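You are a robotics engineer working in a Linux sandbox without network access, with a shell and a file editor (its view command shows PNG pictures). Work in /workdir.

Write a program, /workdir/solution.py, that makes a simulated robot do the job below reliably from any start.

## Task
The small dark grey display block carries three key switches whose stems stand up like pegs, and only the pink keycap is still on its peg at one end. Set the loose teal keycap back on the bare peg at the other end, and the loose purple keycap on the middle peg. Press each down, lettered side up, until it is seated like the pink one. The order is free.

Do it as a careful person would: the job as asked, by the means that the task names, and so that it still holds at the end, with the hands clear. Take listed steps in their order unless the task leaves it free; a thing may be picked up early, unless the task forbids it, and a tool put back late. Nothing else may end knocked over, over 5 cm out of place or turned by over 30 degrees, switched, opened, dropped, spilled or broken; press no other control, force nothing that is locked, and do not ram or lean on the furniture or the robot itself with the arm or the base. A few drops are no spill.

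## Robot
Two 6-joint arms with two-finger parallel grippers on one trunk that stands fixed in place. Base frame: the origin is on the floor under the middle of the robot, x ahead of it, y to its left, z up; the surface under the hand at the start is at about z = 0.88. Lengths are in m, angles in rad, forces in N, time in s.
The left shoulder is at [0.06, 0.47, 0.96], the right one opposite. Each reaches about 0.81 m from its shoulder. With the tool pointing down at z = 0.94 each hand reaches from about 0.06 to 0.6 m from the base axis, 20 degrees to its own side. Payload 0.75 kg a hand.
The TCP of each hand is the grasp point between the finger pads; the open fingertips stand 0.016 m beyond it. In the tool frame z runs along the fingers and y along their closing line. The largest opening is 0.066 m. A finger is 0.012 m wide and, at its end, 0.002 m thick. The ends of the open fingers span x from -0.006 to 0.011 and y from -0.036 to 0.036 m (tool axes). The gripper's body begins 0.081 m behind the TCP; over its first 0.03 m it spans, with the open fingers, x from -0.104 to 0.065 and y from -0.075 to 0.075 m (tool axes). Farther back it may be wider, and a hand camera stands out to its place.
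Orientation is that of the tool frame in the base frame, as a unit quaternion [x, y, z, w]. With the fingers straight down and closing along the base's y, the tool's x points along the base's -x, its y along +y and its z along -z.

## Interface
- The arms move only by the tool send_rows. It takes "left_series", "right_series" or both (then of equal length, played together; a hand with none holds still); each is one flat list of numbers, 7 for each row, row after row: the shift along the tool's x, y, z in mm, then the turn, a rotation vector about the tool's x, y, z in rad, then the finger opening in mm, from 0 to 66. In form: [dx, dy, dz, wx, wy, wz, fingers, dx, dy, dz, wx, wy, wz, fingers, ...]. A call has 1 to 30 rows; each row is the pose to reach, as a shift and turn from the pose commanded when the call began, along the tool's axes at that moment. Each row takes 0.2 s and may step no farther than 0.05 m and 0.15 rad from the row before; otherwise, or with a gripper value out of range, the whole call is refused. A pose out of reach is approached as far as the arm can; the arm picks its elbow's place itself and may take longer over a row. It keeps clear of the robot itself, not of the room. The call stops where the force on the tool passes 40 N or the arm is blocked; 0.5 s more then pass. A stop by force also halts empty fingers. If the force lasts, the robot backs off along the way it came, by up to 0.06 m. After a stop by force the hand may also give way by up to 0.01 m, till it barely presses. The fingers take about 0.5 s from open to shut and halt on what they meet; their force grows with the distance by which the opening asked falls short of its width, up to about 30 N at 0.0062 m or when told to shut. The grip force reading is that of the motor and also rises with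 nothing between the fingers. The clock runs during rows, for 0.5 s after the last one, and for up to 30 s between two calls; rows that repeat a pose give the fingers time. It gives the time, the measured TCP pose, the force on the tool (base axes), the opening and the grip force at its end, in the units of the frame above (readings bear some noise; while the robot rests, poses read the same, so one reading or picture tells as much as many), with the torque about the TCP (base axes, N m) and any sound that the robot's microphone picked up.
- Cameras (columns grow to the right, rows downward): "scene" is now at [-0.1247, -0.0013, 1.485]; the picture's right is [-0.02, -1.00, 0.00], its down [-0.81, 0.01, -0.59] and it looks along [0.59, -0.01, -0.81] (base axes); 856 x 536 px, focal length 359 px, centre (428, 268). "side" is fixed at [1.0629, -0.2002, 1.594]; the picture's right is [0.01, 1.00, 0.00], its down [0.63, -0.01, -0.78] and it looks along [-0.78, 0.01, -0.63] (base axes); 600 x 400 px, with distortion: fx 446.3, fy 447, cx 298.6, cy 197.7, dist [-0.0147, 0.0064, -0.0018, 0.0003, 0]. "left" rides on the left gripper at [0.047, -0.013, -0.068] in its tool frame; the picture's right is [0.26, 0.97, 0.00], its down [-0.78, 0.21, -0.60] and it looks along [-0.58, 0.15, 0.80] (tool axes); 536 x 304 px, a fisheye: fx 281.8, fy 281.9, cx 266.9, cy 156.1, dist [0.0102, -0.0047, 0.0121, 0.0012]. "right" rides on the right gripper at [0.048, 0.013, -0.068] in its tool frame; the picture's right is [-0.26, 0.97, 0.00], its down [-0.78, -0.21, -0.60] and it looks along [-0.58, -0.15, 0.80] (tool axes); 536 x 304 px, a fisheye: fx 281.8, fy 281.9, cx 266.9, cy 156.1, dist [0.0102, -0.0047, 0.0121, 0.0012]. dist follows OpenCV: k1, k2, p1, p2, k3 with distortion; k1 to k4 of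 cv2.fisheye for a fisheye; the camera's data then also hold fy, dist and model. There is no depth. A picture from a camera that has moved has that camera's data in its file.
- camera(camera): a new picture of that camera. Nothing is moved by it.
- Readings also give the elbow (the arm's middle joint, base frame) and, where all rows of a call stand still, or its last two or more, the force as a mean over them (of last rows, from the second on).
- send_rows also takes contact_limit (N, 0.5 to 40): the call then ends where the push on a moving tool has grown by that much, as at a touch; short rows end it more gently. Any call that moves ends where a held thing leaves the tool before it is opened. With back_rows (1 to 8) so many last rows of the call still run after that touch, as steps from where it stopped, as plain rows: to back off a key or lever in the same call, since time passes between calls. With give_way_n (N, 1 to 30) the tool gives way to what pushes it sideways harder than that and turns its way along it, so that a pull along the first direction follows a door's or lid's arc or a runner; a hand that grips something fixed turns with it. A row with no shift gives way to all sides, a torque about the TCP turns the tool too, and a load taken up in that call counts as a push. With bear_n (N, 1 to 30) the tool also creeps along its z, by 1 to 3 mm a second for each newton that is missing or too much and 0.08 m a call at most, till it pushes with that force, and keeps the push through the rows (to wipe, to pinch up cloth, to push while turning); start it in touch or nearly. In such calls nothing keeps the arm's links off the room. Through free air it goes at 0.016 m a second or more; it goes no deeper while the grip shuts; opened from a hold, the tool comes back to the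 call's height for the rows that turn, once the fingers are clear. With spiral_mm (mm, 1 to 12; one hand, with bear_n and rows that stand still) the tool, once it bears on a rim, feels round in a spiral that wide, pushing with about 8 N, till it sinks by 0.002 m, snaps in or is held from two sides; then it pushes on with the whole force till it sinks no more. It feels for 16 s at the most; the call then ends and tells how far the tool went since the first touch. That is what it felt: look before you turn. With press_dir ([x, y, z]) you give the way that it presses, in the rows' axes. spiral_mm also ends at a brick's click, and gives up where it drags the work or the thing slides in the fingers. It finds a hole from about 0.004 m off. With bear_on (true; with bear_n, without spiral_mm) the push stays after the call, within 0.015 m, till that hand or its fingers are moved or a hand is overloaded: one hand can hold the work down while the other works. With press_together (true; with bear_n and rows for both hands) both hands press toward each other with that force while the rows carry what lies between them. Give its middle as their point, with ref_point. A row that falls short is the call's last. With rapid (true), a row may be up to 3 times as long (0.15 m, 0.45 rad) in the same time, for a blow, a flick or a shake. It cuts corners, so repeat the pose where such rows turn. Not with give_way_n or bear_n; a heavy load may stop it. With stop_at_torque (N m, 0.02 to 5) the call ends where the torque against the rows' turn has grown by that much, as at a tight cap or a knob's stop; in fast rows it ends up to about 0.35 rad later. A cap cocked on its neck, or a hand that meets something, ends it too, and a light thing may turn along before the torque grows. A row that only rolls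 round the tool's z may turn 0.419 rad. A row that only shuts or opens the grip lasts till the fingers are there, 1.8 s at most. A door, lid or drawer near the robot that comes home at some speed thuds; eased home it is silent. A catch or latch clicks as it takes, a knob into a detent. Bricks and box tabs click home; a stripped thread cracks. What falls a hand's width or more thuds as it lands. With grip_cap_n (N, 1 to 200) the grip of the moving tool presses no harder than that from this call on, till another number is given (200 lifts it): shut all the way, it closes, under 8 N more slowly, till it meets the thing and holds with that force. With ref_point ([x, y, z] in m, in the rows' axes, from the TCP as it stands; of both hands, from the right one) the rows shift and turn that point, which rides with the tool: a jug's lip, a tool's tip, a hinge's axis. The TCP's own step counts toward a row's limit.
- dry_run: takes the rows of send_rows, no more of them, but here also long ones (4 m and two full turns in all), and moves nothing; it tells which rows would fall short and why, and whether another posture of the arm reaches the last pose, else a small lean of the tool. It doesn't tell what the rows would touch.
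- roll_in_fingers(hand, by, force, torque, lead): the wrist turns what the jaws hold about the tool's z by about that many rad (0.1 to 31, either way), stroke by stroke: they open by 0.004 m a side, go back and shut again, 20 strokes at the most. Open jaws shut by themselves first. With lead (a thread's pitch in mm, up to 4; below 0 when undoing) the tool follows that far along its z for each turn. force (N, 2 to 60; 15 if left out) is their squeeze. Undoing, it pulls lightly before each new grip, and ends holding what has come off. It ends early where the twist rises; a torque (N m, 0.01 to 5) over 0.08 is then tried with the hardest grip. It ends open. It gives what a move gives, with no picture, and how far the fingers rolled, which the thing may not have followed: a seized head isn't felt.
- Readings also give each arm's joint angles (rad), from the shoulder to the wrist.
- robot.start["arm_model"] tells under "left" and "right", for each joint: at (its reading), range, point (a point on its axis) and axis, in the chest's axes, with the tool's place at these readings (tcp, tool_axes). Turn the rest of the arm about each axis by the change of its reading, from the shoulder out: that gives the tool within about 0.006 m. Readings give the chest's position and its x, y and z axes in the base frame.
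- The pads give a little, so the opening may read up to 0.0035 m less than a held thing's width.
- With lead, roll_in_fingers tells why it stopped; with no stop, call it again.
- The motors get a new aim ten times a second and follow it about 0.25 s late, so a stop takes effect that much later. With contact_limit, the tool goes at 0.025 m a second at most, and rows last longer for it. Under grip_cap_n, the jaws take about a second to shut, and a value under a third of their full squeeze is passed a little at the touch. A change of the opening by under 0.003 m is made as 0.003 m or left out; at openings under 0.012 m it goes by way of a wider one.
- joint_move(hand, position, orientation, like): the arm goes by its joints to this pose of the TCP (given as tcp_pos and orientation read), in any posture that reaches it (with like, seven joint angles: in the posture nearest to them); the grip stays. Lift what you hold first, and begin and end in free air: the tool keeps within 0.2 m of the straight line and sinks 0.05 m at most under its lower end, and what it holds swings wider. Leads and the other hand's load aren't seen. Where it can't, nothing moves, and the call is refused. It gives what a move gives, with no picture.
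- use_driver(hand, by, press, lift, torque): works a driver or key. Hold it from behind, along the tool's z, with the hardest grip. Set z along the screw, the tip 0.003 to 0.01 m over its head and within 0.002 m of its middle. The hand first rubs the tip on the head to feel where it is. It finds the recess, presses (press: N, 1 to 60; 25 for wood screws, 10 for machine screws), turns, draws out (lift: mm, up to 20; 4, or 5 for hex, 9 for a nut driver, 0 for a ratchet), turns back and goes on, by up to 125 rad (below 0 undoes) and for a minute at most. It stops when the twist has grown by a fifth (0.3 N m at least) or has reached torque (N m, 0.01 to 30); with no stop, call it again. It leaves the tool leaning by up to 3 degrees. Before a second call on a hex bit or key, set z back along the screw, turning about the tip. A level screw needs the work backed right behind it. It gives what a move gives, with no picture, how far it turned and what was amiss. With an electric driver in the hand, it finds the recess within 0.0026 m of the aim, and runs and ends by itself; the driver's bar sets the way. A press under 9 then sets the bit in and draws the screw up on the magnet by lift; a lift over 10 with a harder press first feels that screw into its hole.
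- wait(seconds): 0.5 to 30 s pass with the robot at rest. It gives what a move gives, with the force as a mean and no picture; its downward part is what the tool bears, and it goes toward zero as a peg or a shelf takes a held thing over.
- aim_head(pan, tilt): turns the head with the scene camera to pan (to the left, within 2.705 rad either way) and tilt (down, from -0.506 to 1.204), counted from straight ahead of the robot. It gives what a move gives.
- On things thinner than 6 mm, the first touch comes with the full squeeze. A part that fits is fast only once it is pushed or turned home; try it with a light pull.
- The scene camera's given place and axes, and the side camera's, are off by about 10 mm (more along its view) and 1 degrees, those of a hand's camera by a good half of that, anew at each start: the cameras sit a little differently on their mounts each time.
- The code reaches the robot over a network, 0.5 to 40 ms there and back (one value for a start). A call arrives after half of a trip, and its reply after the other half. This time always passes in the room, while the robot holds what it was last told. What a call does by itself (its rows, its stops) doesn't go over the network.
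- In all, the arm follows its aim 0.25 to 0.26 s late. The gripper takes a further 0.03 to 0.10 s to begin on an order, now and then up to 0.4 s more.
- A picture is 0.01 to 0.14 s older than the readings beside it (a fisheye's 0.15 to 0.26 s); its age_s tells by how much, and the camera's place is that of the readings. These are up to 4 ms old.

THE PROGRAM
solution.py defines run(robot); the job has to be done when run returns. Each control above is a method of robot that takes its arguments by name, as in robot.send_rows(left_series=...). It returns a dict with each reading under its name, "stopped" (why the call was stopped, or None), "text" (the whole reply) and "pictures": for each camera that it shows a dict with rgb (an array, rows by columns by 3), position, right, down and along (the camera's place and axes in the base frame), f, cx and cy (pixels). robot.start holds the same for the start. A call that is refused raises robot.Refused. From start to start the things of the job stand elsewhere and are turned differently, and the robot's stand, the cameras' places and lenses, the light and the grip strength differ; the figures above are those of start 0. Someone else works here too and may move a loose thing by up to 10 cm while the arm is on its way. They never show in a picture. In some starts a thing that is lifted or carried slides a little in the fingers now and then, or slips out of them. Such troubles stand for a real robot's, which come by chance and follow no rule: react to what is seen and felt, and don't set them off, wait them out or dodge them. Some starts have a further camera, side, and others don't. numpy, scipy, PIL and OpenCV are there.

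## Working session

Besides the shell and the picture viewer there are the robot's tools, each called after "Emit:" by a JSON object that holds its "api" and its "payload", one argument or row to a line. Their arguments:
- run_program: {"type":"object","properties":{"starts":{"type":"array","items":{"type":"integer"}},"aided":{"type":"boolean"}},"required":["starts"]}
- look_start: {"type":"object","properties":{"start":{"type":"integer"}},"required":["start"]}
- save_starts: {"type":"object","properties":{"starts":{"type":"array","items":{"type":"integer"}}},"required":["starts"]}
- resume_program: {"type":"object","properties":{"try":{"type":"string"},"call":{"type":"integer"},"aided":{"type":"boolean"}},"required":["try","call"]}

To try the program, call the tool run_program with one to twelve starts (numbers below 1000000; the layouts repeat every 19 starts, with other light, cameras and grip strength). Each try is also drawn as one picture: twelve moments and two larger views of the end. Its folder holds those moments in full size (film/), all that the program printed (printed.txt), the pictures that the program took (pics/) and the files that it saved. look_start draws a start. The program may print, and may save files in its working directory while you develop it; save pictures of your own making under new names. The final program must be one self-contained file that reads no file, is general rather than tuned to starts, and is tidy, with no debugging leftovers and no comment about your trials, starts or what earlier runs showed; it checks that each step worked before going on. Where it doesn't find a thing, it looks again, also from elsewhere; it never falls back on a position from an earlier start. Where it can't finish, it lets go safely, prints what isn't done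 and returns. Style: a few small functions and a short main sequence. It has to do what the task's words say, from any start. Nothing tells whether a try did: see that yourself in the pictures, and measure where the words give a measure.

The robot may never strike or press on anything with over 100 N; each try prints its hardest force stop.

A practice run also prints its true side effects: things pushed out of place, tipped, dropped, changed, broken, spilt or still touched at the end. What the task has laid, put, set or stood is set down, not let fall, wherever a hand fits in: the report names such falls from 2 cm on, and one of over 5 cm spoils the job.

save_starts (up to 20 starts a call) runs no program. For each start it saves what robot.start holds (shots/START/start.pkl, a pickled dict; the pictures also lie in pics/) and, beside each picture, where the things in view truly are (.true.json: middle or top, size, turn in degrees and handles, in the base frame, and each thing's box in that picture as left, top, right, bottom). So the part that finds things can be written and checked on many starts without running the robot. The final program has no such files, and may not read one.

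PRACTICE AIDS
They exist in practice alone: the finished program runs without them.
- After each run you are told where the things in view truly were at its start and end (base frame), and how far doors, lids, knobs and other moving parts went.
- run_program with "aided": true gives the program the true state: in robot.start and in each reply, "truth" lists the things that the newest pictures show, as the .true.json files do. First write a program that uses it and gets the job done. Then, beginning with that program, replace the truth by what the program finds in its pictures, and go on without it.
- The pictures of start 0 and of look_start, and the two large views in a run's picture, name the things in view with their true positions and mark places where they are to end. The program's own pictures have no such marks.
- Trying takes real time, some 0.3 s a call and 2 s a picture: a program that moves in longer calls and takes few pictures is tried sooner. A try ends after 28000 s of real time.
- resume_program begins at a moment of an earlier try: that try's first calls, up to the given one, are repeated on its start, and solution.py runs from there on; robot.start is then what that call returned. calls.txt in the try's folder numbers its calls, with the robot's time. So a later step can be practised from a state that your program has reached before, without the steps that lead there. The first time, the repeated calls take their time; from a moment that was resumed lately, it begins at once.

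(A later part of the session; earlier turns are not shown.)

View /tmp/m0.png

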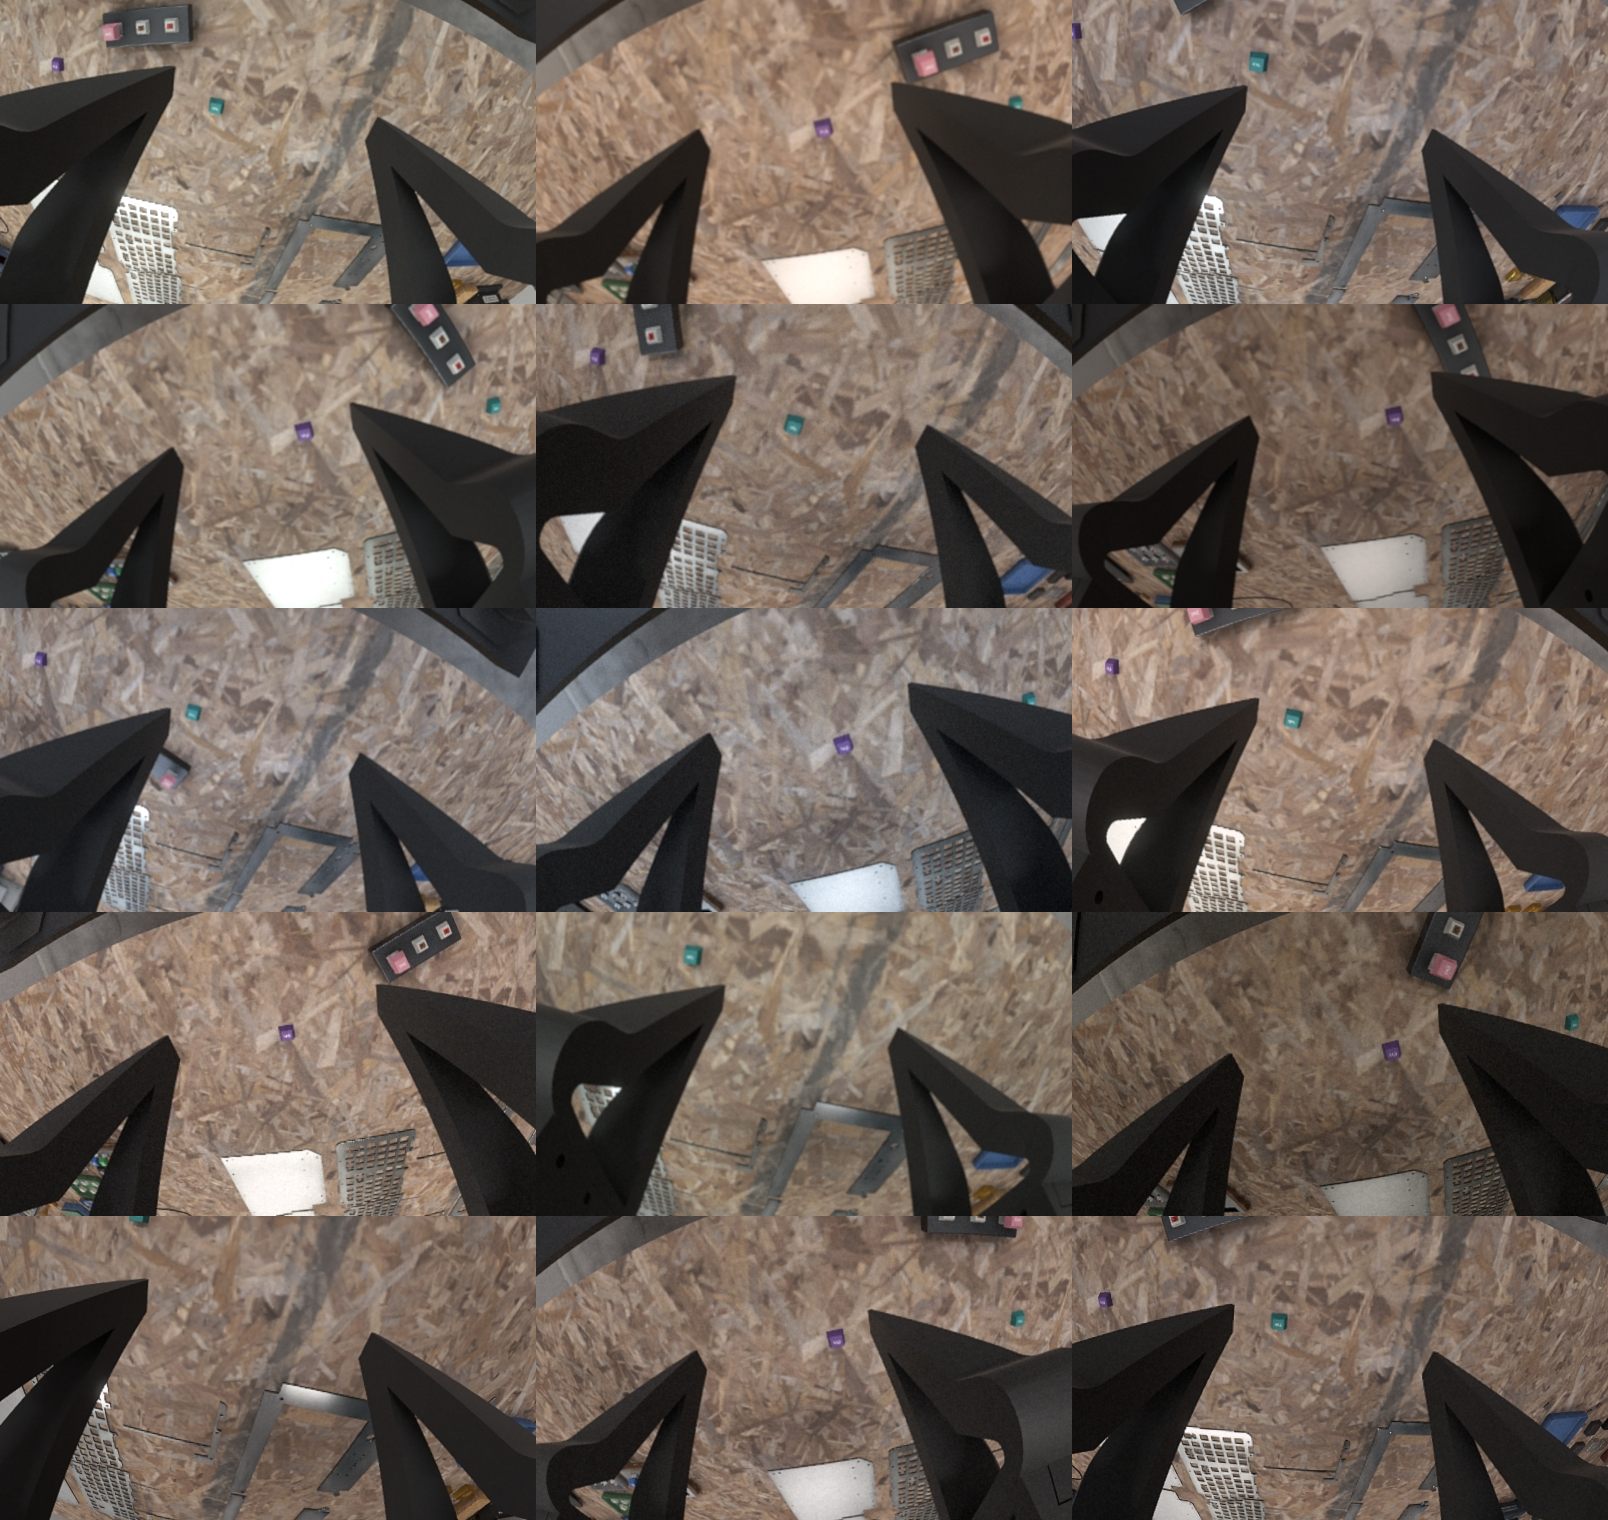

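```bash
mkdir -p /workdir/dev; cd /workdir; cat > dev/base0.py <<'E'
import pickle
import numpy as np
from scipy.spatial.transform import Rotation as Rot
LOG=[]
def down(yaw):
    return Rot.from_euler('z',yaw).as_matrix()@np.diag([-1.,1,-1])
class Arm:
    def __init__(s,robot,side):
        s.robot,s.side=robot,side; s.r=robot.start; s.grip=66
        s.cp,s.cR=s.p.copy(),s.R.copy()
    @property
    def p(s): return np.array(s.r[s.side+'_tcp_pos'])
    @property
    def R(s): return Rot.from_quat(s.r[s.side+'_orientation']).as_matrix()
    def go(s,p,R=None,grip=None,step=0.03,hold=1,tag='',**kw):
        R=s.cR if R is None else R
        if grip is not None: s.grip=grip
        d=s.cR.T@(np.array(p)-s.cp); w=Rot.from_matrix(s.cR.T@R).as_rotvec()
        n=int(max(1,np.ceil(np.linalg.norm(d)/step),np.ceil(np.linalg.norm(w)/0.12)))
        rows=[]
        for k in list(range(1,n+1))+[n]*hold:
            rows+=[*(d*1000*k/n),*(w*k/n),s.grip]
        s.r=s.robot.send_rows(**{s.side+'_series':[float(x) for x in rows]},**kw)
        s.cp,s.cR=np.array(p,float),R
        s.note(tag)
        return s.r
    def note(s,tag):
        print(tag,'t',s.r['clock'],'cmd',np.round(s.cp,4),'err',np.round((s.p-s.cp)*1000,1),'rot',np.round(np.degrees(Rot.from_matrix(s.R@s.cR.T).as_rotvec()),2),'F',s.r[s.side+'_ft_force'],'op',s.r[s.side+'_opening'],s.r[s.side+'_gripper_force'],s.r['stopped'],list(s.r.get('pictures',{})))
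        LOG.append(dict(tag=tag,cp=s.cp,cR=s.cR,r=s.r))
    def look(s,tag='',cam=None):
        r=s.robot.camera(camera=cam or s.side)
        LOG.append(dict(tag=tag,cp=s.cp,cR=s.cR,r=r))
        return r
def save():
    pickle.dump(LOG,open('log.pkl','wb'))
E
cat > dev/e1.py <<'E'
def run(robot):
    T=robot.start['truth']
    T=T['things'] if isinstance(T,dict) else T
    print(type(robot.start['truth']), [m for m in dir(robot) if not m.startswith('_')])
    blk=[t for t in T if t['name']=='keycap display block'][0]
    cap=max([t for t in T if t['name']=='keycap' and t['centre'][2]<0.89],key=lambda t:t['centre'][1])
    a=Arm(robot,'left')
    c=np.array(cap['centre']); b=np.array(blk['centre'])
    r=a.go([c[0],c[1],1.0],down(0),tag='above')
    print(r['text']); print(r.keys())
    r=a.look('above'); print(r['text']); print(r.keys())
    for z in (0.96,0.93):
        a.go([c[0],c[1],z],tag='cap%g'%z); a.look()
    for g in (30,18,0):
        a.go(a.cp,grip=g,tag='g%d'%g,hold=3); a.look()
    a.go([c[0],c[1],1.0],grip=66)
    a.go([b[0],b[1],1.0],down(np.radians(blk['yaw']+90)),tag='blk'); a.look()
    for z in (0.96,0.945):
        a.go([b[0],b[1],z],tag='blk%g'%z); a.look()
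    a.go([b[0]+0.03,b[1],0.945],tag='blk'); a.look()
    a.go([b[0],b[1],0.96],down(np.radians(blk['yaw'])),tag='blk'); a.look()
    save()
E
cat dev/base0.py dev/e1.py > solution.py
```

```text
(no output)
```

Emit:
{"api": "run_program", "payload": {
  "starts": [1],
  "aided": true
}}

```text
start 1: the program ran to its end; ended at 18 s after 23 calls; force stops 0; side effects: none; picture: runs/002_start1/film.png
truly, at the start (base frame, m): keycap display block middle [0.319, 0.061, 0.893], turned -79.0 degrees; keycap middle [0.325, 0.03, 0.911], turned -79.0 degrees; keycap middle [0.38, -0.07, 0.884], turned -90.0 degrees; keycap middle [0.4, 0.15, 0.884], turned -90.0 degrees; divider strip middle [0.65, 0.193, 0.881], turned -91.0 degrees; red test key middle [0.55, -0.386, 0.915], slid to -0.0 (shut 0.0, open 0.004)
truly, at the end (base frame, m): keycap display block middle [0.319, 0.061, 0.893], turned -79.0 degrees; keycap middle [0.325, 0.03, 0.911], turned -79.0 degrees; keycap middle [0.4, 0.15, 0.884], turned -90.0 degrees; keycap middle [0.38, -0.07, 0.884], turned -90.0 degrees; number-pad switch plate middle [0.7, 0.044, 0.881], turned -89.0 degrees; divider strip middle [0.65, 0.193, 0.881], turned -91.0 degrees; short base plate middle [0.707, -0.136, 0.881], turned -91.0 degrees; red test key middle [0.55, -0.386, 0.915], slid to -0.0 (shut 0.0, open 0.004)
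truly, parts that move: red test key slides from 0 (shut) to 4 (open) mm: -0 at the start, -0 to -0 on the way, -0 at the end
 0.07]
left_opening: 0.0659
left_gripper_force: 0.0
left_joint angles: [0.759, 0.374, 0.0, 1.253, 0.0, 1.52, 0.754]
left_elbow: [0.1798, 0.357, 1.2181]
right_tcp_pos: [0.2828, -0.0646, 1.0558]
right_orientation: [0.0, 1.0, -0.005, -0.002]
right_ft_force: [4.9, 8.1, 5.2]
right_moment: [-0.26, 0.25, 0.04]
right_opening: 0.0659
right_gripper_force: 0.0
right_joint angles: [1.068, 0.384, 0.0, 1.054, -0.002, 1.716, 1.068]
right_elbow: [0.1409, -0.323, 1.216]
left joints allow a turn about the tool's z of: [3.665, -2.269]
chest position: [-0.0, 0.0002, 0.9601]
chest axes: [[1.0, 0.0, 0.0], [0.0, 1.0, 0.0], [0.0, 0.0, 1.0]]
head pan, tilt: [-0.222, 0.853]
dict_keys(['stopped', 'text', 'clock', 'left_tcp_pos', 'left_orientation', 'left_ft_force', 'left_moment', 'left_opening', 'left_gripper_force', 'left_joint angles', 'left_elbow', 'right_tcp_pos', 'right_orientation', 'right_ft_force', 'right_moment', 'right_opening', 'right_gripper_force', 'right_joint angles', 'right_elbow', "left joints allow a turn about the tool's z of", 'chest position', 'chest axes', 'head pan, tilt', 'truth', 'pictures'])
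taken
dict_keys(['stopped', 'text', 'taken', 'truth', 'pictures'])
cap0.96 t 3.1 cmd [0.4  0.15 0.96] err [-1.  -0.8  5.6] rot [-0.34 -0.46 -0.23] F [2.8, -2.9, 6.9] op 0.0659 0.0 None []
cap0.93 t 4.0 cmd [0.4  0.15 0.93] err [ 0.4 -1.8  6. ] rot [-0.34 -0.34 -0.23] F [1.6, -2.8, 7.1] op 0.0659 0.1 None []
g30 t 5.6 cmd [0.4  0.15 0.93] err [ 0.3 -1.7  4.6] rot [-0.46 -0.34 -0.23] F [2.4, -3.4, 6.3] op 0.0301 0.1 None []
g18 t 7.1 cmd [0.4  0.15 0.93] err [-0.1 -1.6  3.6] rot [-0.46 -0.34 -0.23] F [2.5, -3.0, 5.5] op 0.0179 0.1 None []
g0 t 8.7 cmd [0.4  0.15 0.93] err [-0.2 -1.6  3.4] rot [-0.46 -0.23 -0.23] F [-3.0, 1.3, 1.7] op 0.0 24.8 None []
 t 10.0 cmd [0.4  0.15 1.  ] err [ -1.3  -0.9 -14.8] rot [ 1.26  1.49 -0.34] F [-2.0, 1.3, -8.5] op 0.0659 0.0 None []
blk t 11.7 cmd [0.319 0.061 1.   ] err [-0.6  1.3  1.9] rot [ 0.02 -0.23 -0.09] F [-11.3, 18.8, -6.8] op 0.0659 0.1 None []
blk0.96 t 12.9 cmd [0.319 0.061 0.96 ] err [0.4 0.  5. ] rot [-0.08 -0.35  0.02] F [2.2, -2.9, 6.2] op 0.0659 0.1 None []
blk0.945 t 13.8 cmd [0.319 0.061 0.945] err [0.3 0.2 5.6] rot [-0.2  -0.36  0.02] F [2.0, -3.5, 6.4] op 0.0659 0.0 None []
blk t 14.7 cmd [0.349 0.061 0.945] err [-2.2  0.9  1.1] rot [ 0.02 -0.23 -0.09] F [-12.3, 17.1, -5.7] op 0.0659 0.1 None []
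blk t 18.3 cmd [0.319 0.061 0.96 ] err [  1.2   0.  -12.2] rot [1.46 0.87 0.28] F [11.8, -17.3, 2.0] op 0.0659 0.1 None []
```

```bash
cd /workdir; ls -R runs/002_start1 | head -60; head -c 2500 runs/002_start1/printed.txt; cat runs/002_start1/calls.txt | cut -c1-200 | head; cat > dev/mont.py <<'E'
import sys
from PIL import Image, ImageDraw
def mont(files,out,cols=3,scale=1,crop=None):
    ims=[Image.open(f).convert('RGB') for f in files]
    if crop: ims=[i.crop(crop) for i in ims]
    w=int(max(i.width for i in ims)*scale); h=int(max(i.height for i in ims)*scale)
    W=Image.new('RGB',(w*cols,h*((len(ims)+cols-1)//cols)))
    for k,i in enumerate(ims):
        i=i.resize((int(i.width*scale),int(i.height*scale)),Image.BICUBIC)
        ImageDraw.Draw(i).text((3,3),files[k].split('/')[-1],fill=(255,255,0))
        W.paste(i,((k%cols)*w,(k//cols)*h))
    W.save(out)
if __name__=='__main__':
    a=sys.argv
    crop=tuple(map(int,a[3].split(','))) if a[3]!='-' else None
    mont(a[4:],'/tmp/m.png',int(a[1]),float(a[2]),crop)
E
python3 dev/mont.py 3 1 - runs/002_start1/pics/*left.png
```

```text
runs/002_start1:
calls.txt
film
film.png
log.pkl
pics
printed.txt
solution.py

runs/002_start1/film:
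00_0s.png
01_0s.png
02_6s.png
03_6s.png
04_6s.png
05_12s.png
06_12s.png
07_18s.png
08_18s.png
09_18s.png
10_18s.png
11_18s.png

runs/002_start1/pics:
000_left.json
000_left.png
000_right.json
000_right.png
000_scene.json
000_scene.png
000_side.json
000_side.png
002_left.json
002_left.png
004_left.json
004_left.png
006_left.json
006_left.png
009_left.json
009_left.png
011_left.json
011_left.png
013_left.json
013_left.png
017_left.json
017_left.png
019_left.json
019_left.png
021_left.json
021_left.png
023_left.json
023_left.png
026_left.json
026_left.png
<class 'list'> ['Refused', 'start']
above t 2.0 cmd [0.4  0.15 1.  ] err [-3.5  1.2  1.2] rot [ 0.23  0.11 -0.23] F [-13.5, 11.2, -4.3] op 0.0659 0.0 None []
clock: 2.0
left_tcp_pos: [0.3965, 0.1512, 1.0012]
left_orientation: [0.002, 1.0, 0.002, -0.001]
left_ft_force: [-13.5, 11.2, -4.3]
left_moment: [0.35, 0.31, 0.07]
left_opening: 0.0659
left_gripper_force: 0.0
left_joint angles: [0.759, 0.374, 0.0, 1.253, 0.0, 1.52, 0.754]
left_elbow: [0.1798, 0.357, 1.2181]
right_tcp_pos: [0.2828, -0.0646, 1.0558]
right_orientation: [0.0, 1.0, -0.005, -0.002]
right_ft_force: [4.9, 8.1, 5.2]
right_moment: [-0.26, 0.25, 0.04]
right_opening: 0.0659
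right_gripper_force: 0.0
right_joint angles: [1.068, 0.384, 0.0, 1.054, -0.002, 1.716, 1.068]
right_elbow: [0.1409, -0.323, 1.216]
left joints allow a turn about the tool's z of: [3.665, -2.269]
chest position: [-0.0, 0.0002, 0.9601]
chest axes: [[1.0, 0.0, 0.0], [0.0, 1.0, 0.0], [0.0, 0.0, 1.0]]
head pan, tilt: [-0.222, 0.853]
dict_keys(['stopped', 'text', 'clock', 'left_tcp_pos', 'left_orientation', 'left_ft_force', 'left_moment', 'left_opening', 'left_gripper_force', 'left_joint angles', 'left_elbow', 'right_tcp_pos', 'right_orientation', 'right_ft_force', 'right_moment', 'right_opening', 'right_gripper_force', 'right_joint angles', 'right_elbow', "left joints allow a turn about the tool's z of", 'chest position', 'chest axes', 'head pan, tilt', 'truth', 'pictures'])
taken
dict_keys(['stopped', 'text', 'taken', 'truth', 'pictures'])
cap0.96 t 3.1 cmd [0.4  0.15 0.96] err [-1.  -0.8  5.6] rot [-0.34 -0.46 -0.23] F [2.8, -2.9, 6.9] op 0.0659 0.0 None []
cap0.93 t 4.0 cmd [0.4  0.15 0.93] err [ 0.4 -1.8  6. ] rot [-0.34 -0.34 -0.23] F [1.6, -2.8, 7.1] op 0.0659 0.1 None []
g30 t 5.6 cmd [0.4  0.15 0.93] err [ 0.3 -1.7  4.6] rot [-0.46 -0.34 -0.23] F [2.4, -3.4, 6.3] op 0.0301 0.1 None []
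g18 t 7.1 cmd [0.4  0.15 0.93] err [-0.1 -1.6  3.6] rot [-0.46 -0.34 -0.23] F [2.5, -3.0, 5.5] op 0.0179 0.1 None []
g0 t 8.7 cmd [0.4  0.15 0.93] err [-0.2 -1.6  3.4] rot [-0.46 -0.23 -0.23] F [-3.0, 1.3, 1.7] op 0.0 24.8 None []
 t 10.0 cmd [0.4  0.15 1.  ] err [ -1.3  -0.9 -14.8] rot [ 1.26  1.49 -0.34] F [-2.0, 1.3, -8.5] op 0.0659 0.0 None []
blk t 11.7 cmd [0.319 0.061 1.   ] err [-0.6  1.3  1.9] rot [ 0.02 -0.23 -0.09] F [-11.3, 18.8, -6.8] op 0.0659 0.1 None []
blk0.96 t 12.9 cmd [0.319 0.061 0.96 ] err [0.4 0.  5. ] rot [-0.08 -0.35  0.02] F [2.2, -2.9, 6.2] op 0.0659 0.1 None []
blk0.945 t 13.8 cmd [0.319 0.061 0.945] err [0.3 0.2 5.61 2.0 s send_rows
2 2.0 s camera
3 3.1 s send_rows
4 3.1 s camera
5 4.0 s send_rows
6 4.1 s camera
7 5.6 s send_rows
8 5.6 s camera
9 7.1 s send_rows
10 7.1 s camera
```

View /tmp/m.png

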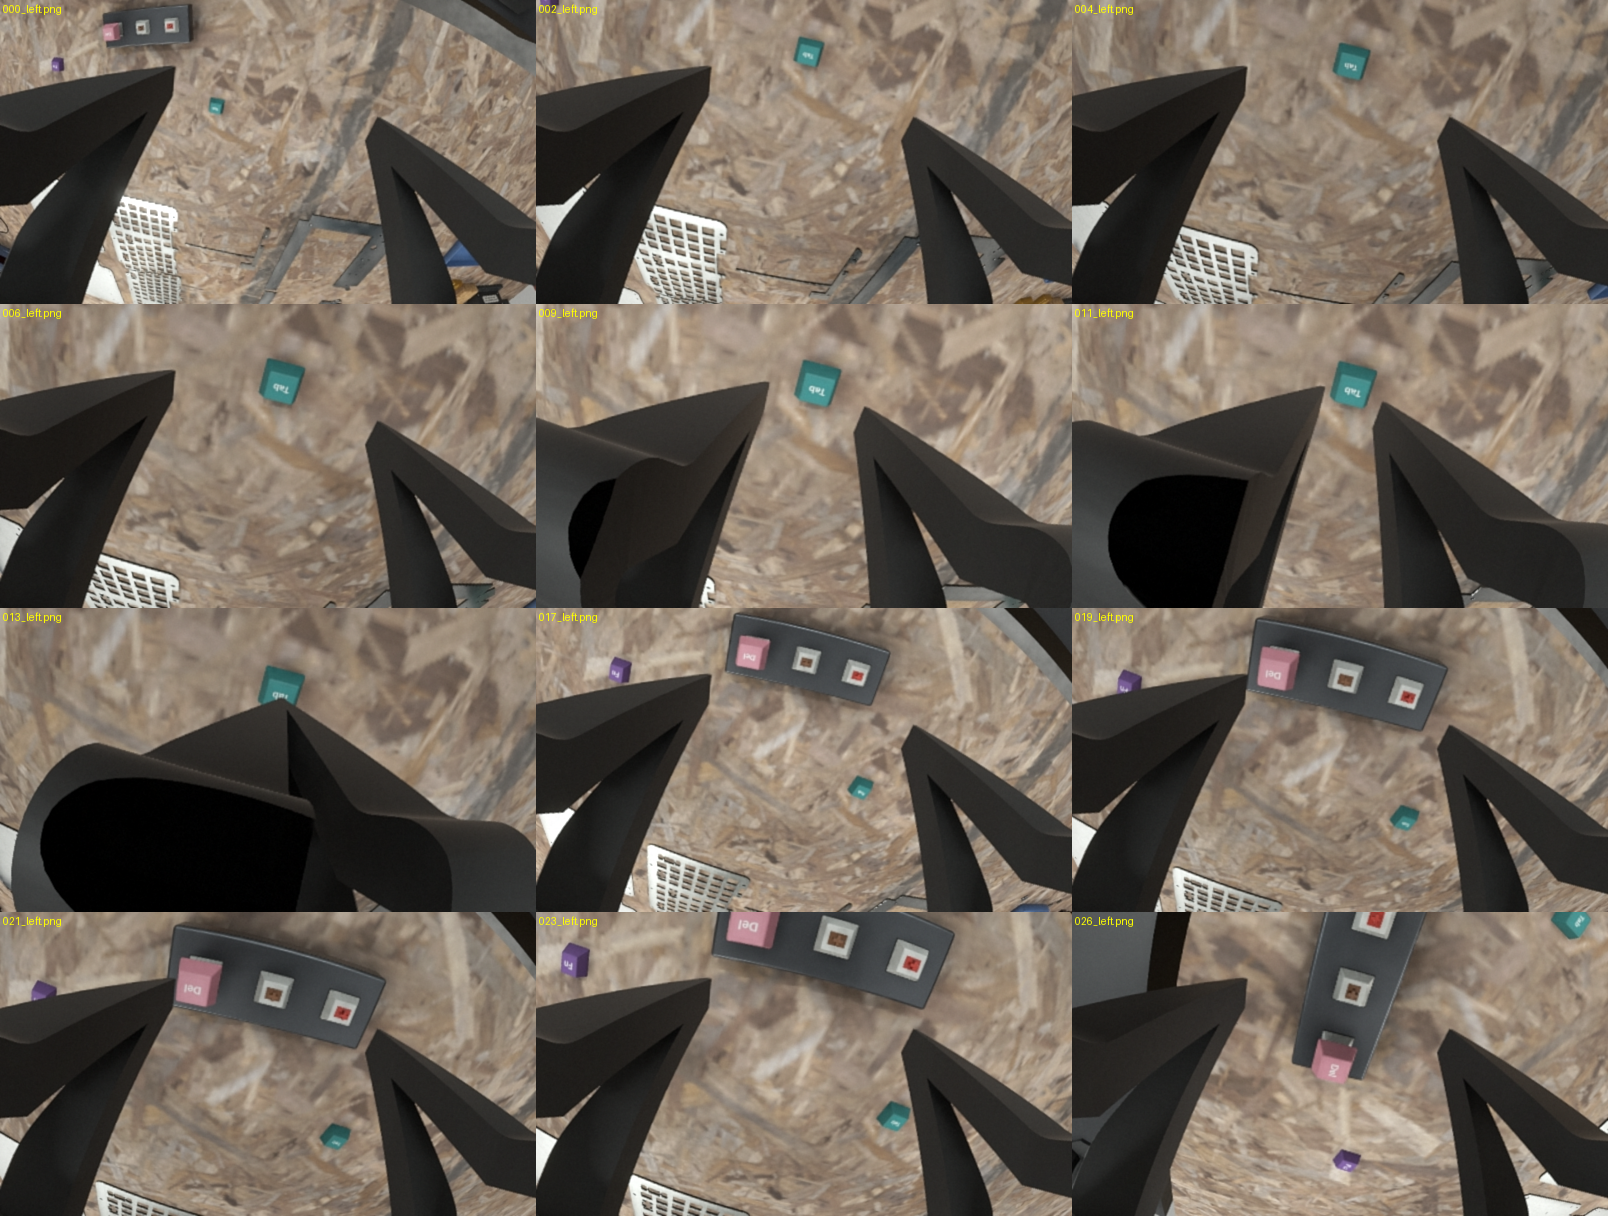

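```bash
cd /workdir; python3 - <<'E'
from PIL import Image
d='runs/002_start1/pics/'
W=Image.new('RGB',(1600,1400))
W.paste(Image.open(d+'021_left.png').crop((150,0,410,150)).resize((1300,750),Image.LANCZOS),(0,0))
W.paste(Image.open(d+'026_left.png').crop((200,0,360,180)).resize((560,630),Image.LANCZOS),(0,760))
W.paste(Image.open(d+'011_left.png').crop((230,40,330,130)).resize((700,630),Image.LANCZOS),(600,760))
W.save('/tmp/m.png')
E
```

```text
(no output)
```

View /tmp/m.png

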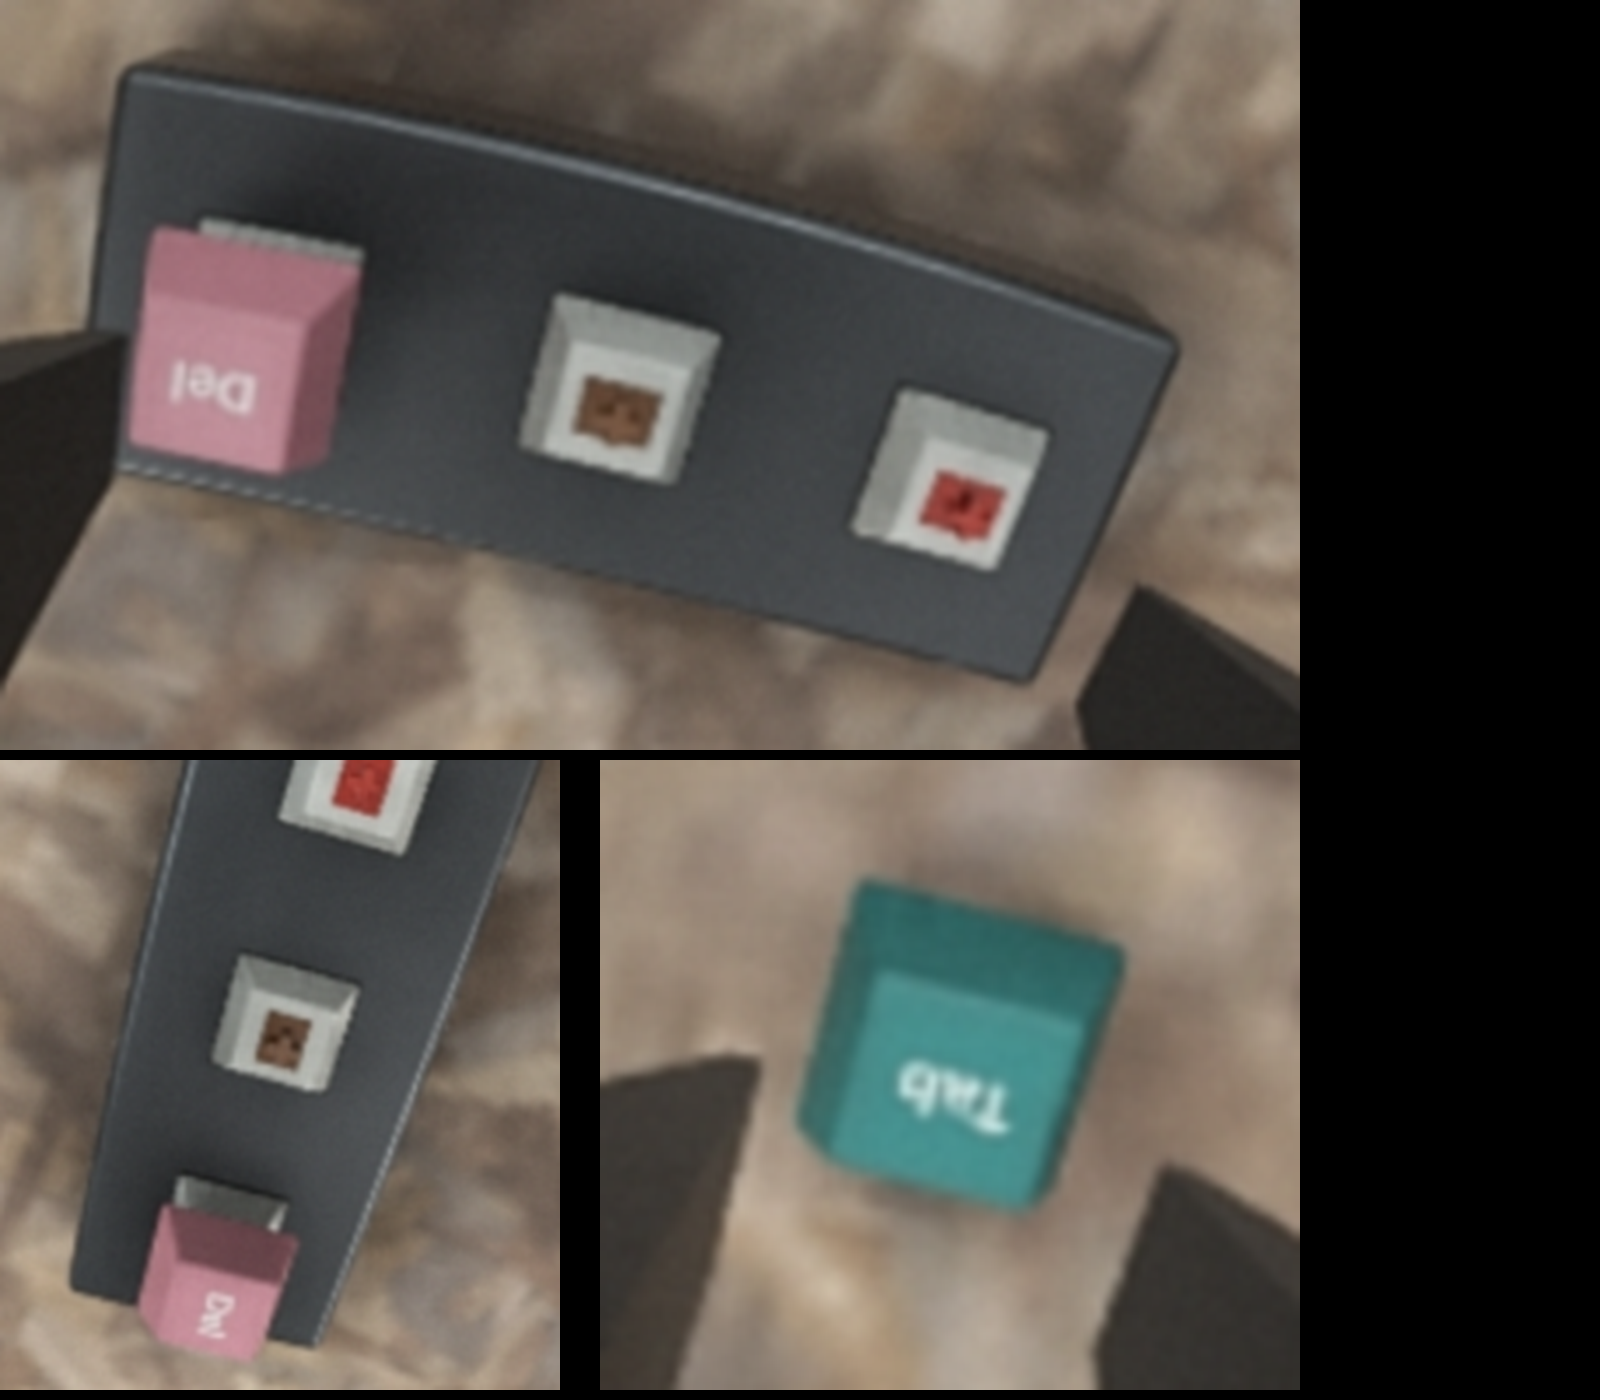

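View /workdir/runs/002_start1/film.png

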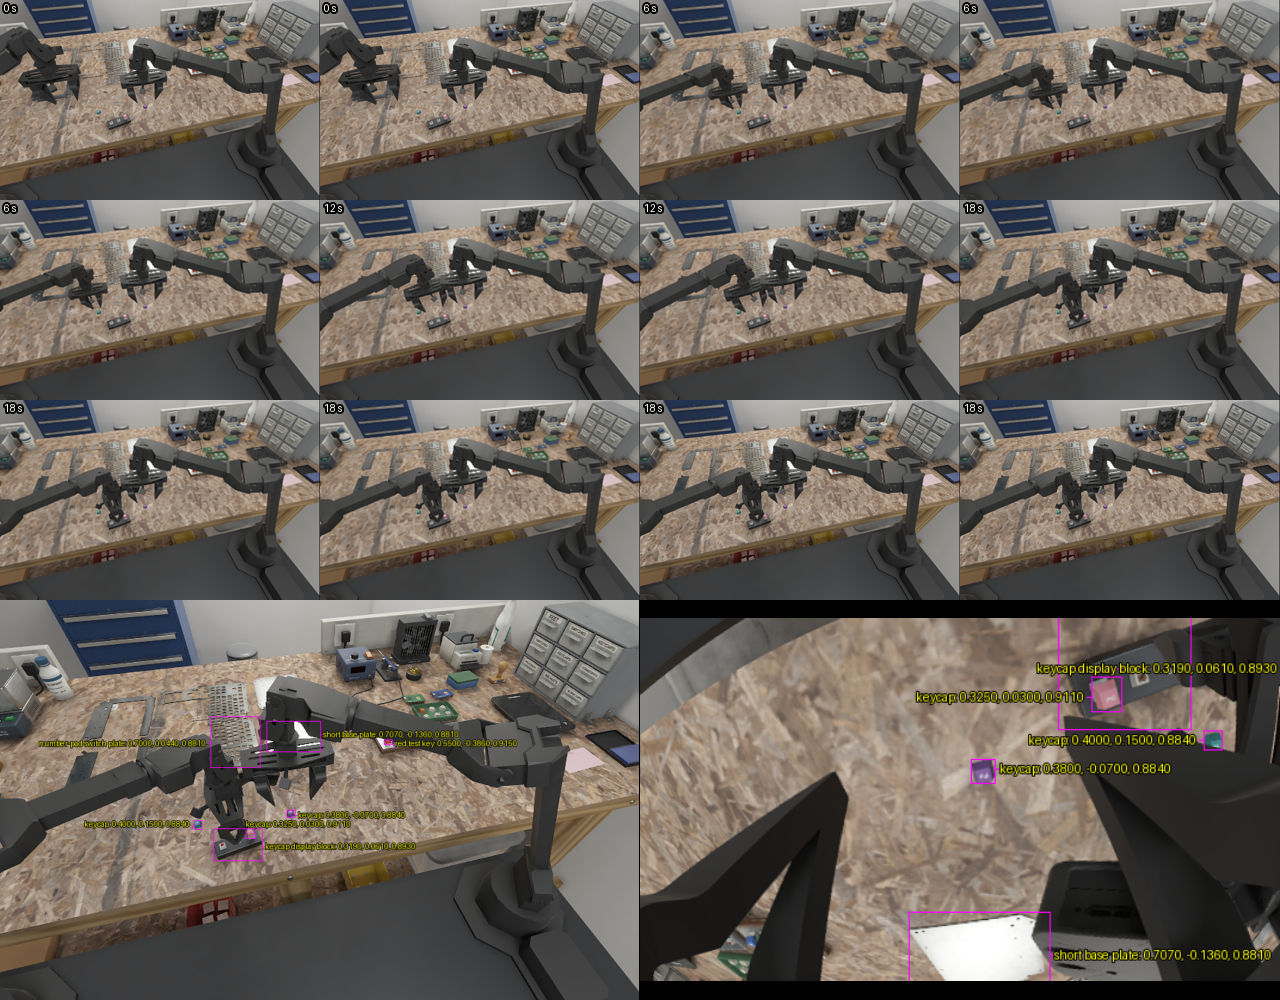

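```bash
cd /workdir; cat > dev/kin.py <<'E'
import numpy as np
from scipy.spatial.transform import Rotation as Rot
JOINTS=[0,1,3,4,5,6]
class Chain:
    def __init__(s,start,side):
        m=start['arm_model'][side]
        A=np.array(start['chest axes']).T; o=np.array(start['chest position'])
        s.at=np.array(m['at'])[JOINTS]; s.range=np.array(m['range'])[JOINTS]
        s.point=np.array(m['point'])[JOINTS]@A.T+o
        ax=np.array(m['axis'])[JOINTS]@A.T; s.axis=ax/np.linalg.norm(ax,axis=1)[:,None]
        s.tcp=A@np.array(m['tcp'])+o
        s.R=Rot.from_matrix(A@np.array(m['tool_axes']).T).as_matrix()
    def fk(s,q,jac=False):
        R,t=np.eye(3),np.zeros(3); ax=[];pt=[]
        for a,p,d in zip(s.axis,s.point,q-s.at):
            ax.append(R@a); pt.append(R@p+t)
            S=Rot.from_rotvec(a*d).as_matrix()
            t=t+R@(p-S@p); R=R@S
        p=R@s.tcp+t
        if jac:
            ax=np.array(ax); return p,R@s.R,np.vstack([np.cross(ax,p-np.array(pt)).T,ax.T])
        return p,R@s.R
    def ik(s,p,R,q):
        q=np.array(q,float)
        for _ in range(40):
            p0,R0,J=s.fk(q,True)
            e=np.r_[p-p0,Rot.from_matrix(R@R0.T).as_rotvec()]
            d=np.linalg.solve(J.T@J+1e-6*np.eye(6),J.T@e)
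            q+=d*min(1,0.4/max(np.abs(d).max(),1e-12))
            if np.abs(e).max()<1e-7: break
        return q
E
python3 - <<'E'
import sys; sys.path.insert(0,'dev')
from kin import *
import pickle
np.set_printoptions(precision=2,suppress=True,linewidth=200)
st=pickle.load(open('shots/1/start.pkl','rb'))
L=pickle.load(open('runs/002_start1/log.pkl','rb'))
c=Chain(st,'left')
for l in L:
    r=l['r']
    if 'left_tcp_pos' not in r: 
        continue
    q=np.array(r['left_joint angles'])[JOINTS]
    p,R,J=c.fk(q,True)
    qc=c.ik(l['cp'],l['cR'],q)
    qm=c.ik(np.array(r['left_tcp_pos']),Rot.from_quat(r['left_orientation']).as_matrix(),q)
    tau=J.T@np.r_[r['left_ft_force'],r['left_moment']]
    print(l['tag'].ljust(9),(p-r['left_tcp_pos'])*1000,'qc-q',(qc-qm)*1000,'tau',tau,(qm-q)*1000)
print([l['r'] for l in L if 'taken' in l['r']][0]['taken'])
E
```

```text
above     [-0.15 -0.07 -0.19] qc-q [ -3.95   9.76 -11.17   1.53  -2.79  -0.04] tau [0.47 1.74 5.54 0.2  3.96 0.07] [ 0.09 -0.26 -0.24 -1.   -0.12  0.48]
cap0.96   [ 0.52  0.2  -0.21] qc-q [-3.2  11.06  1.48  1.15 -2.61  0.6 ] tau [ 0.06 -2.73 -2.59 -0.03 -0.34  0.03] [ 1.34 -1.5   1.65 -0.6  -0.9  -0.23]
cap0.93   [ 0.46 -0.06  0.54] qc-q [-2.1   5.92 11.13 -0.26 -8.57  1.96] tau [ 0.44 -2.93 -2.45  0.08 -0.16 -0.  ] [ 0.24  1.04  0.17  0.82  1.49 -1.64]
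g30       [0.14 0.24 0.49] qc-q [-1.47  6.1   6.01 -1.78 -2.27  2.98] tau [ 0.36 -2.6  -2.51  0.06 -0.37  0.03] [-0.39  0.86  0.29  2.33 -0.81 -2.67]
g18       [0.02 0.1  0.9 ] qc-q [-1.9   6.43  2.04 -1.77  1.38  2.56] tau [ 0.23 -2.22 -2.22  0.   -0.33 -0.01] [ 0.04  0.54  2.26  0.33 -3.46 -0.24]
g0        [-0.13  0.71 -0.41] qc-q [-1.46  5.51  2.83 -3.2   0.05  3.37] tau [ 0.51 -0.56  0.51  0.14  0.77  0.01] [ 0.6  -0.55 -0.53  0.76 -2.13 -1.05]
          [-0.02  0.27  0.54] qc-q [ -2.55 -28.33  -5.32  -1.79  -0.35   3.58] tau [ 0.18  3.46  2.56 -0.04 -0.04  0.02] [ 0.69  1.83 -1.08 -0.67  0.45  0.87]
blk       [-0.03  0.04  0.31] qc-q [-1.09  7.3  -5.44  3.57 -0.06  0.47] tau [-0.24  1.93  6.08 -0.13  3.96 -0.01] [ 0.33  0.27  0.59 -0.84 -0.78  0.09]
blk0.96   [-0.1  -0.14 -0.36] qc-q [-1.14  5.08  8.54  4.5  -9.13 -2.11] tau [-0.16 -2.51 -2.24 -0.14 -0.26  0.01] [ 0.39  0.63 -2.24 -1.76  3.01  2.57]
blk0.945  [-0.13 -0.15  0.46] qc-q [-0.72  8.28  5.4   3.61 -7.4  -1.74] tau [ 0.05 -2.66 -2.44  0.02 -0.34  0.04] [-0.03  0.53  0.7  -0.87 -0.61  2.17]
blk       [-0.31 -0.2   0.3 ] qc-q [ -3.96   9.89 -12.95   3.52   5.03  -2.86] tau [0.11 2.68 6.37 0.02 3.76 0.02] [-0.43 -0.56  1.94 -0.79 -2.42  1.7 ]
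blk       [0.06 0.04 0.09] qc-q [  1.79 -31.56  10.45   0.75  -8.62  -3.28] tau [-0.36 -0.93 -5.48 -0.1  -3.87  0.03] [-0.25  0.87 -1.13  0.95  1.34  0.38]
```

```bash
cd /workdir; cat > dev/vis0.py <<'E'
import numpy as np, cv2
from scipy.spatial.transform import Rotation as Rot
def pose(R,t):
    T=np.eye(4); T[:3,:3]=R; T[:3,3]=t; return T
def rz(a): return Rot.from_euler('z',a).as_matrix()
def app(T,P): return np.asarray(P)@T[:3,:3].T+T[:3,3]
inv=np.linalg.inv
def twist(x): return pose(Rot.from_rotvec(x[3:6]).as_matrix(),x[:3])
class View:
    def __init__(s,p):
        s.rgb=p['rgb']; s.img=s.rgb.astype(np.float32)
        s.T=pose(Rot.from_matrix(np.array([p['right'],p['down'],p['along']]).T).as_matrix(),p['position'])
        s.f=np.array([p['f'],p.get('fy',p['f'])]); s.c=np.array([p['cx'],p['cy']],float)
        s.k=np.array(p['dist']) if p.get('model')=='fisheye' else None
    def bend(s,th): return th*(1+th**2*(s.k[0]+th**2*(s.k[1]+th**2*(s.k[2]+th**2*s.k[3]))))
    def project(s,P):
        P=np.asarray(P,float)
        if s.k is None: return P[...,:2]/P[...,2:]*s.f+s.c
        r=np.maximum(np.linalg.norm(P[...,:2],axis=-1,keepdims=True),1e-12)
        return P[...,:2]/r*s.bend(np.arctan2(r,P[...,2:]))*s.f+s.c
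    def ray(s,uv):
        m=(np.asarray(uv,float)-s.c)/s.f
        d=np.maximum(np.linalg.norm(m,axis=-1,keepdims=True),1e-12)
        if s.k is None: th=np.arctan(d)
        else:
            th=d.copy()
            for _ in range(8): th+=(d-s.bend(th))*0.95
        return np.concatenate([m/d*np.sin(th),np.cos(th)],-1)
SQ=np.array([[1,1],[-1,1],[-1,-1],[1,-1]])/2
class Solid:
    def __init__(s,x,z0,z1,w0,w1,kind):
        s.kind=kind
        s.V=np.vstack([np.c_[SQ*w0+[x,0],[z0]*4],np.c_[SQ*w1+[x,0],[z1]*4]])
        N=[np.cross(s.V[(i+1)%4]-s.V[i],s.V[i+4]-s.V[i]) for i in range(4)]+[[0,0,-1],[0,0,1]]
        s.N=np.array(N,float); s.N/=np.linalg.norm(s.N,axis=1)[:,None]
        s.D=np.sum(s.N*s.V[[0,1,2,3,0,4]],1)
    def hits(s,eye,P):
        d=P-eye; den=d@s.N.T; num=s.D-s.N@eye
        with np.errstate(all='ignore'): t=num/den
        lo=np.where(den<0,t,-np.inf).max(1); hi=np.where(den>0,t,np.inf).min(1)
        return (lo<hi)&(lo<0.999)
EDGES=[(i,(i+1)%4,i,4) for i in range(4)]+[(i+4,(i+1)%4+4,i,5) for i in range(4)]+[(i,i+4,i,(i-1)%4) for i in range(4)]
def samples(view,T,solids,gap=2.5):
    eye=inv(T)[:3,3]; out=[]
    for k,S in enumerate(solids):
        front=S.N@eye-S.D>0
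        for e,(a,b,f,g) in enumerate(EDGES):
            if not(front[f] or front[g]): continue
            L=np.linalg.norm(np.diff(view.project(app(T,S.V[[a,b]])),axis=0))
            if L<6: continue
            t=np.linspace(2.5/L,1-2.5/L,max(1,int((L-5)/gap)+1))
            P=S.V[a]+t[:,None]*(S.V[b]-S.V[a]); ok=np.ones(len(t),bool)
            for O in solids:
                if O is not S: ok&=~O.hits(eye,P)
            for tt in t[ok]: out.append((k,e,tt,front[f]!=front[g]))
    return np.array(out)
def points(solids,sm):
    V=np.array([S.V for S in solids]); E=np.array(EDGES)
    k=sm[:,0].astype(int); e=E[sm[:,1].astype(int)]
    A,B=V[k,e[:,0]],V[k,e[:,1]]
    return A+sm[:,2:3]*(B-A),B-A
def measure(view,T,solids,sm,reach):
    P,D=points(solids,sm)
    u=view.project(app(T,P)); d=view.project(app(T,P+D*0.01))-u; d/=np.linalg.norm(d,axis=1)[:,None]
    n=np.c_[-d[:,1],d[:,0]]
    o=np.arange(-reach-1,reach+1.01,0.25)
    prof=0
    for w in (-1,0,1):
        g=(u[:,None]+w*d[:,None]+o[None,:,None]*n[:,None]).astype(np.float32)
        prof=prof+cv2.remap(view.img,g[...,0],g[...,1],cv2.INTER_CUBIC,borderMode=cv2.BORDER_REPLICATE)/3
    G=np.linalg.norm(prof[:,6:]-prof[:,:-6],axis=2); oo=o[3:-3]
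    i=np.argmax((G*np.exp(-0.5*(oo/reach)**2))[:,1:-1],1)+1; r=np.arange(len(i))
    for _ in range(3):
        i=np.clip(i+(G[r,i+1]>G[r,i]).astype(int)-(G[r,i-1]>G[r,i]),1,len(oo)-2)
    a,b,c=G[r,i-1],G[r,i],G[r,i+1]
    off=oo[i]+0.25*np.clip((a-c)/(2*(a-2*b+c)-1e-9),-1,1)
    h,w=view.img.shape[:2]
    ok=(b>=a)&(b>=c)&(b>8)&(u>3).all(1)&(u<[w-4,h-4]).all(1)
    return u+off[:,None]*n,n,ok,b
def draw(view,T,solids,scale=4,img=None):
    if img is None: img=cv2.resize(view.rgb,None,fx=scale,fy=scale,interpolation=cv2.INTER_CUBIC)
    sm=samples(view,T,solids,1.5); u=view.project(app(T,points(solids,sm)[0]))
    for p in (u+0.5)*scale-0.5: cv2.circle(img,tuple(np.round(p*16).astype(int)),12,(255,255,0),-1,cv2.LINE_AA,4)
    return img
E
cat > dev/e2.py <<'E'
def run(robot):
    T=robot.start['truth']
    blk=[t for t in T if t['name']=='keycap display block'][0]
    cap=max([t for t in T if t['name']=='keycap' and t['centre'][2]<0.89],key=lambda t:t['centre'][1])
    o=Arm(robot,'right'); o.go([0.3,-0.35,1.1])
    a=Arm(robot,'left')
    c=np.array(cap['centre']); b=np.array(blk['centre'])
    a.go([b[0],b[1],1.05])
    for yaw,tilt,back,z in [(0,0,.02,.95),(0,.5,.0,.95),(0,.8,-0.005,.95),(-.7,.6,0,.95),(-1.5,0,.03,.94),(-1.5,.6,0,.95),(-1.5,.3,.02,.94),(.7,0,.02,.94),(.7,-.3,.02,.95)]:
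        R=down(yaw)@Rot.from_euler('y',-tilt).as_matrix()
        p=np.array([b[0],b[1],z])-rz(yaw)[:,0]*(back+0.04*tilt)
        a.go(p,R,tag='blk'); a.look('blk')
    a.go([c[0],c[1],1.0],down(0))
    for yaw,tilt,back,z in [(0,0,.01,.92),(0,.6,.01,.92),(-.7,.6,0.01,.92),(-.7,0,.01,.92),(-1.5,.3,.01,.92)]:
        R=down(yaw)@Rot.from_euler('y',-tilt).as_matrix()
        p=np.array([c[0],c[1],z])-rz(yaw)[:,0]*(back+0.03*tilt)
        a.go(p,R,tag='cap'); a.look('cap')
    save()
def rz(a): return Rot.from_euler('z',a).as_matrix()
E
cat dev/base0.py dev/e2.py > solution.py
```

```text
(no output)
```

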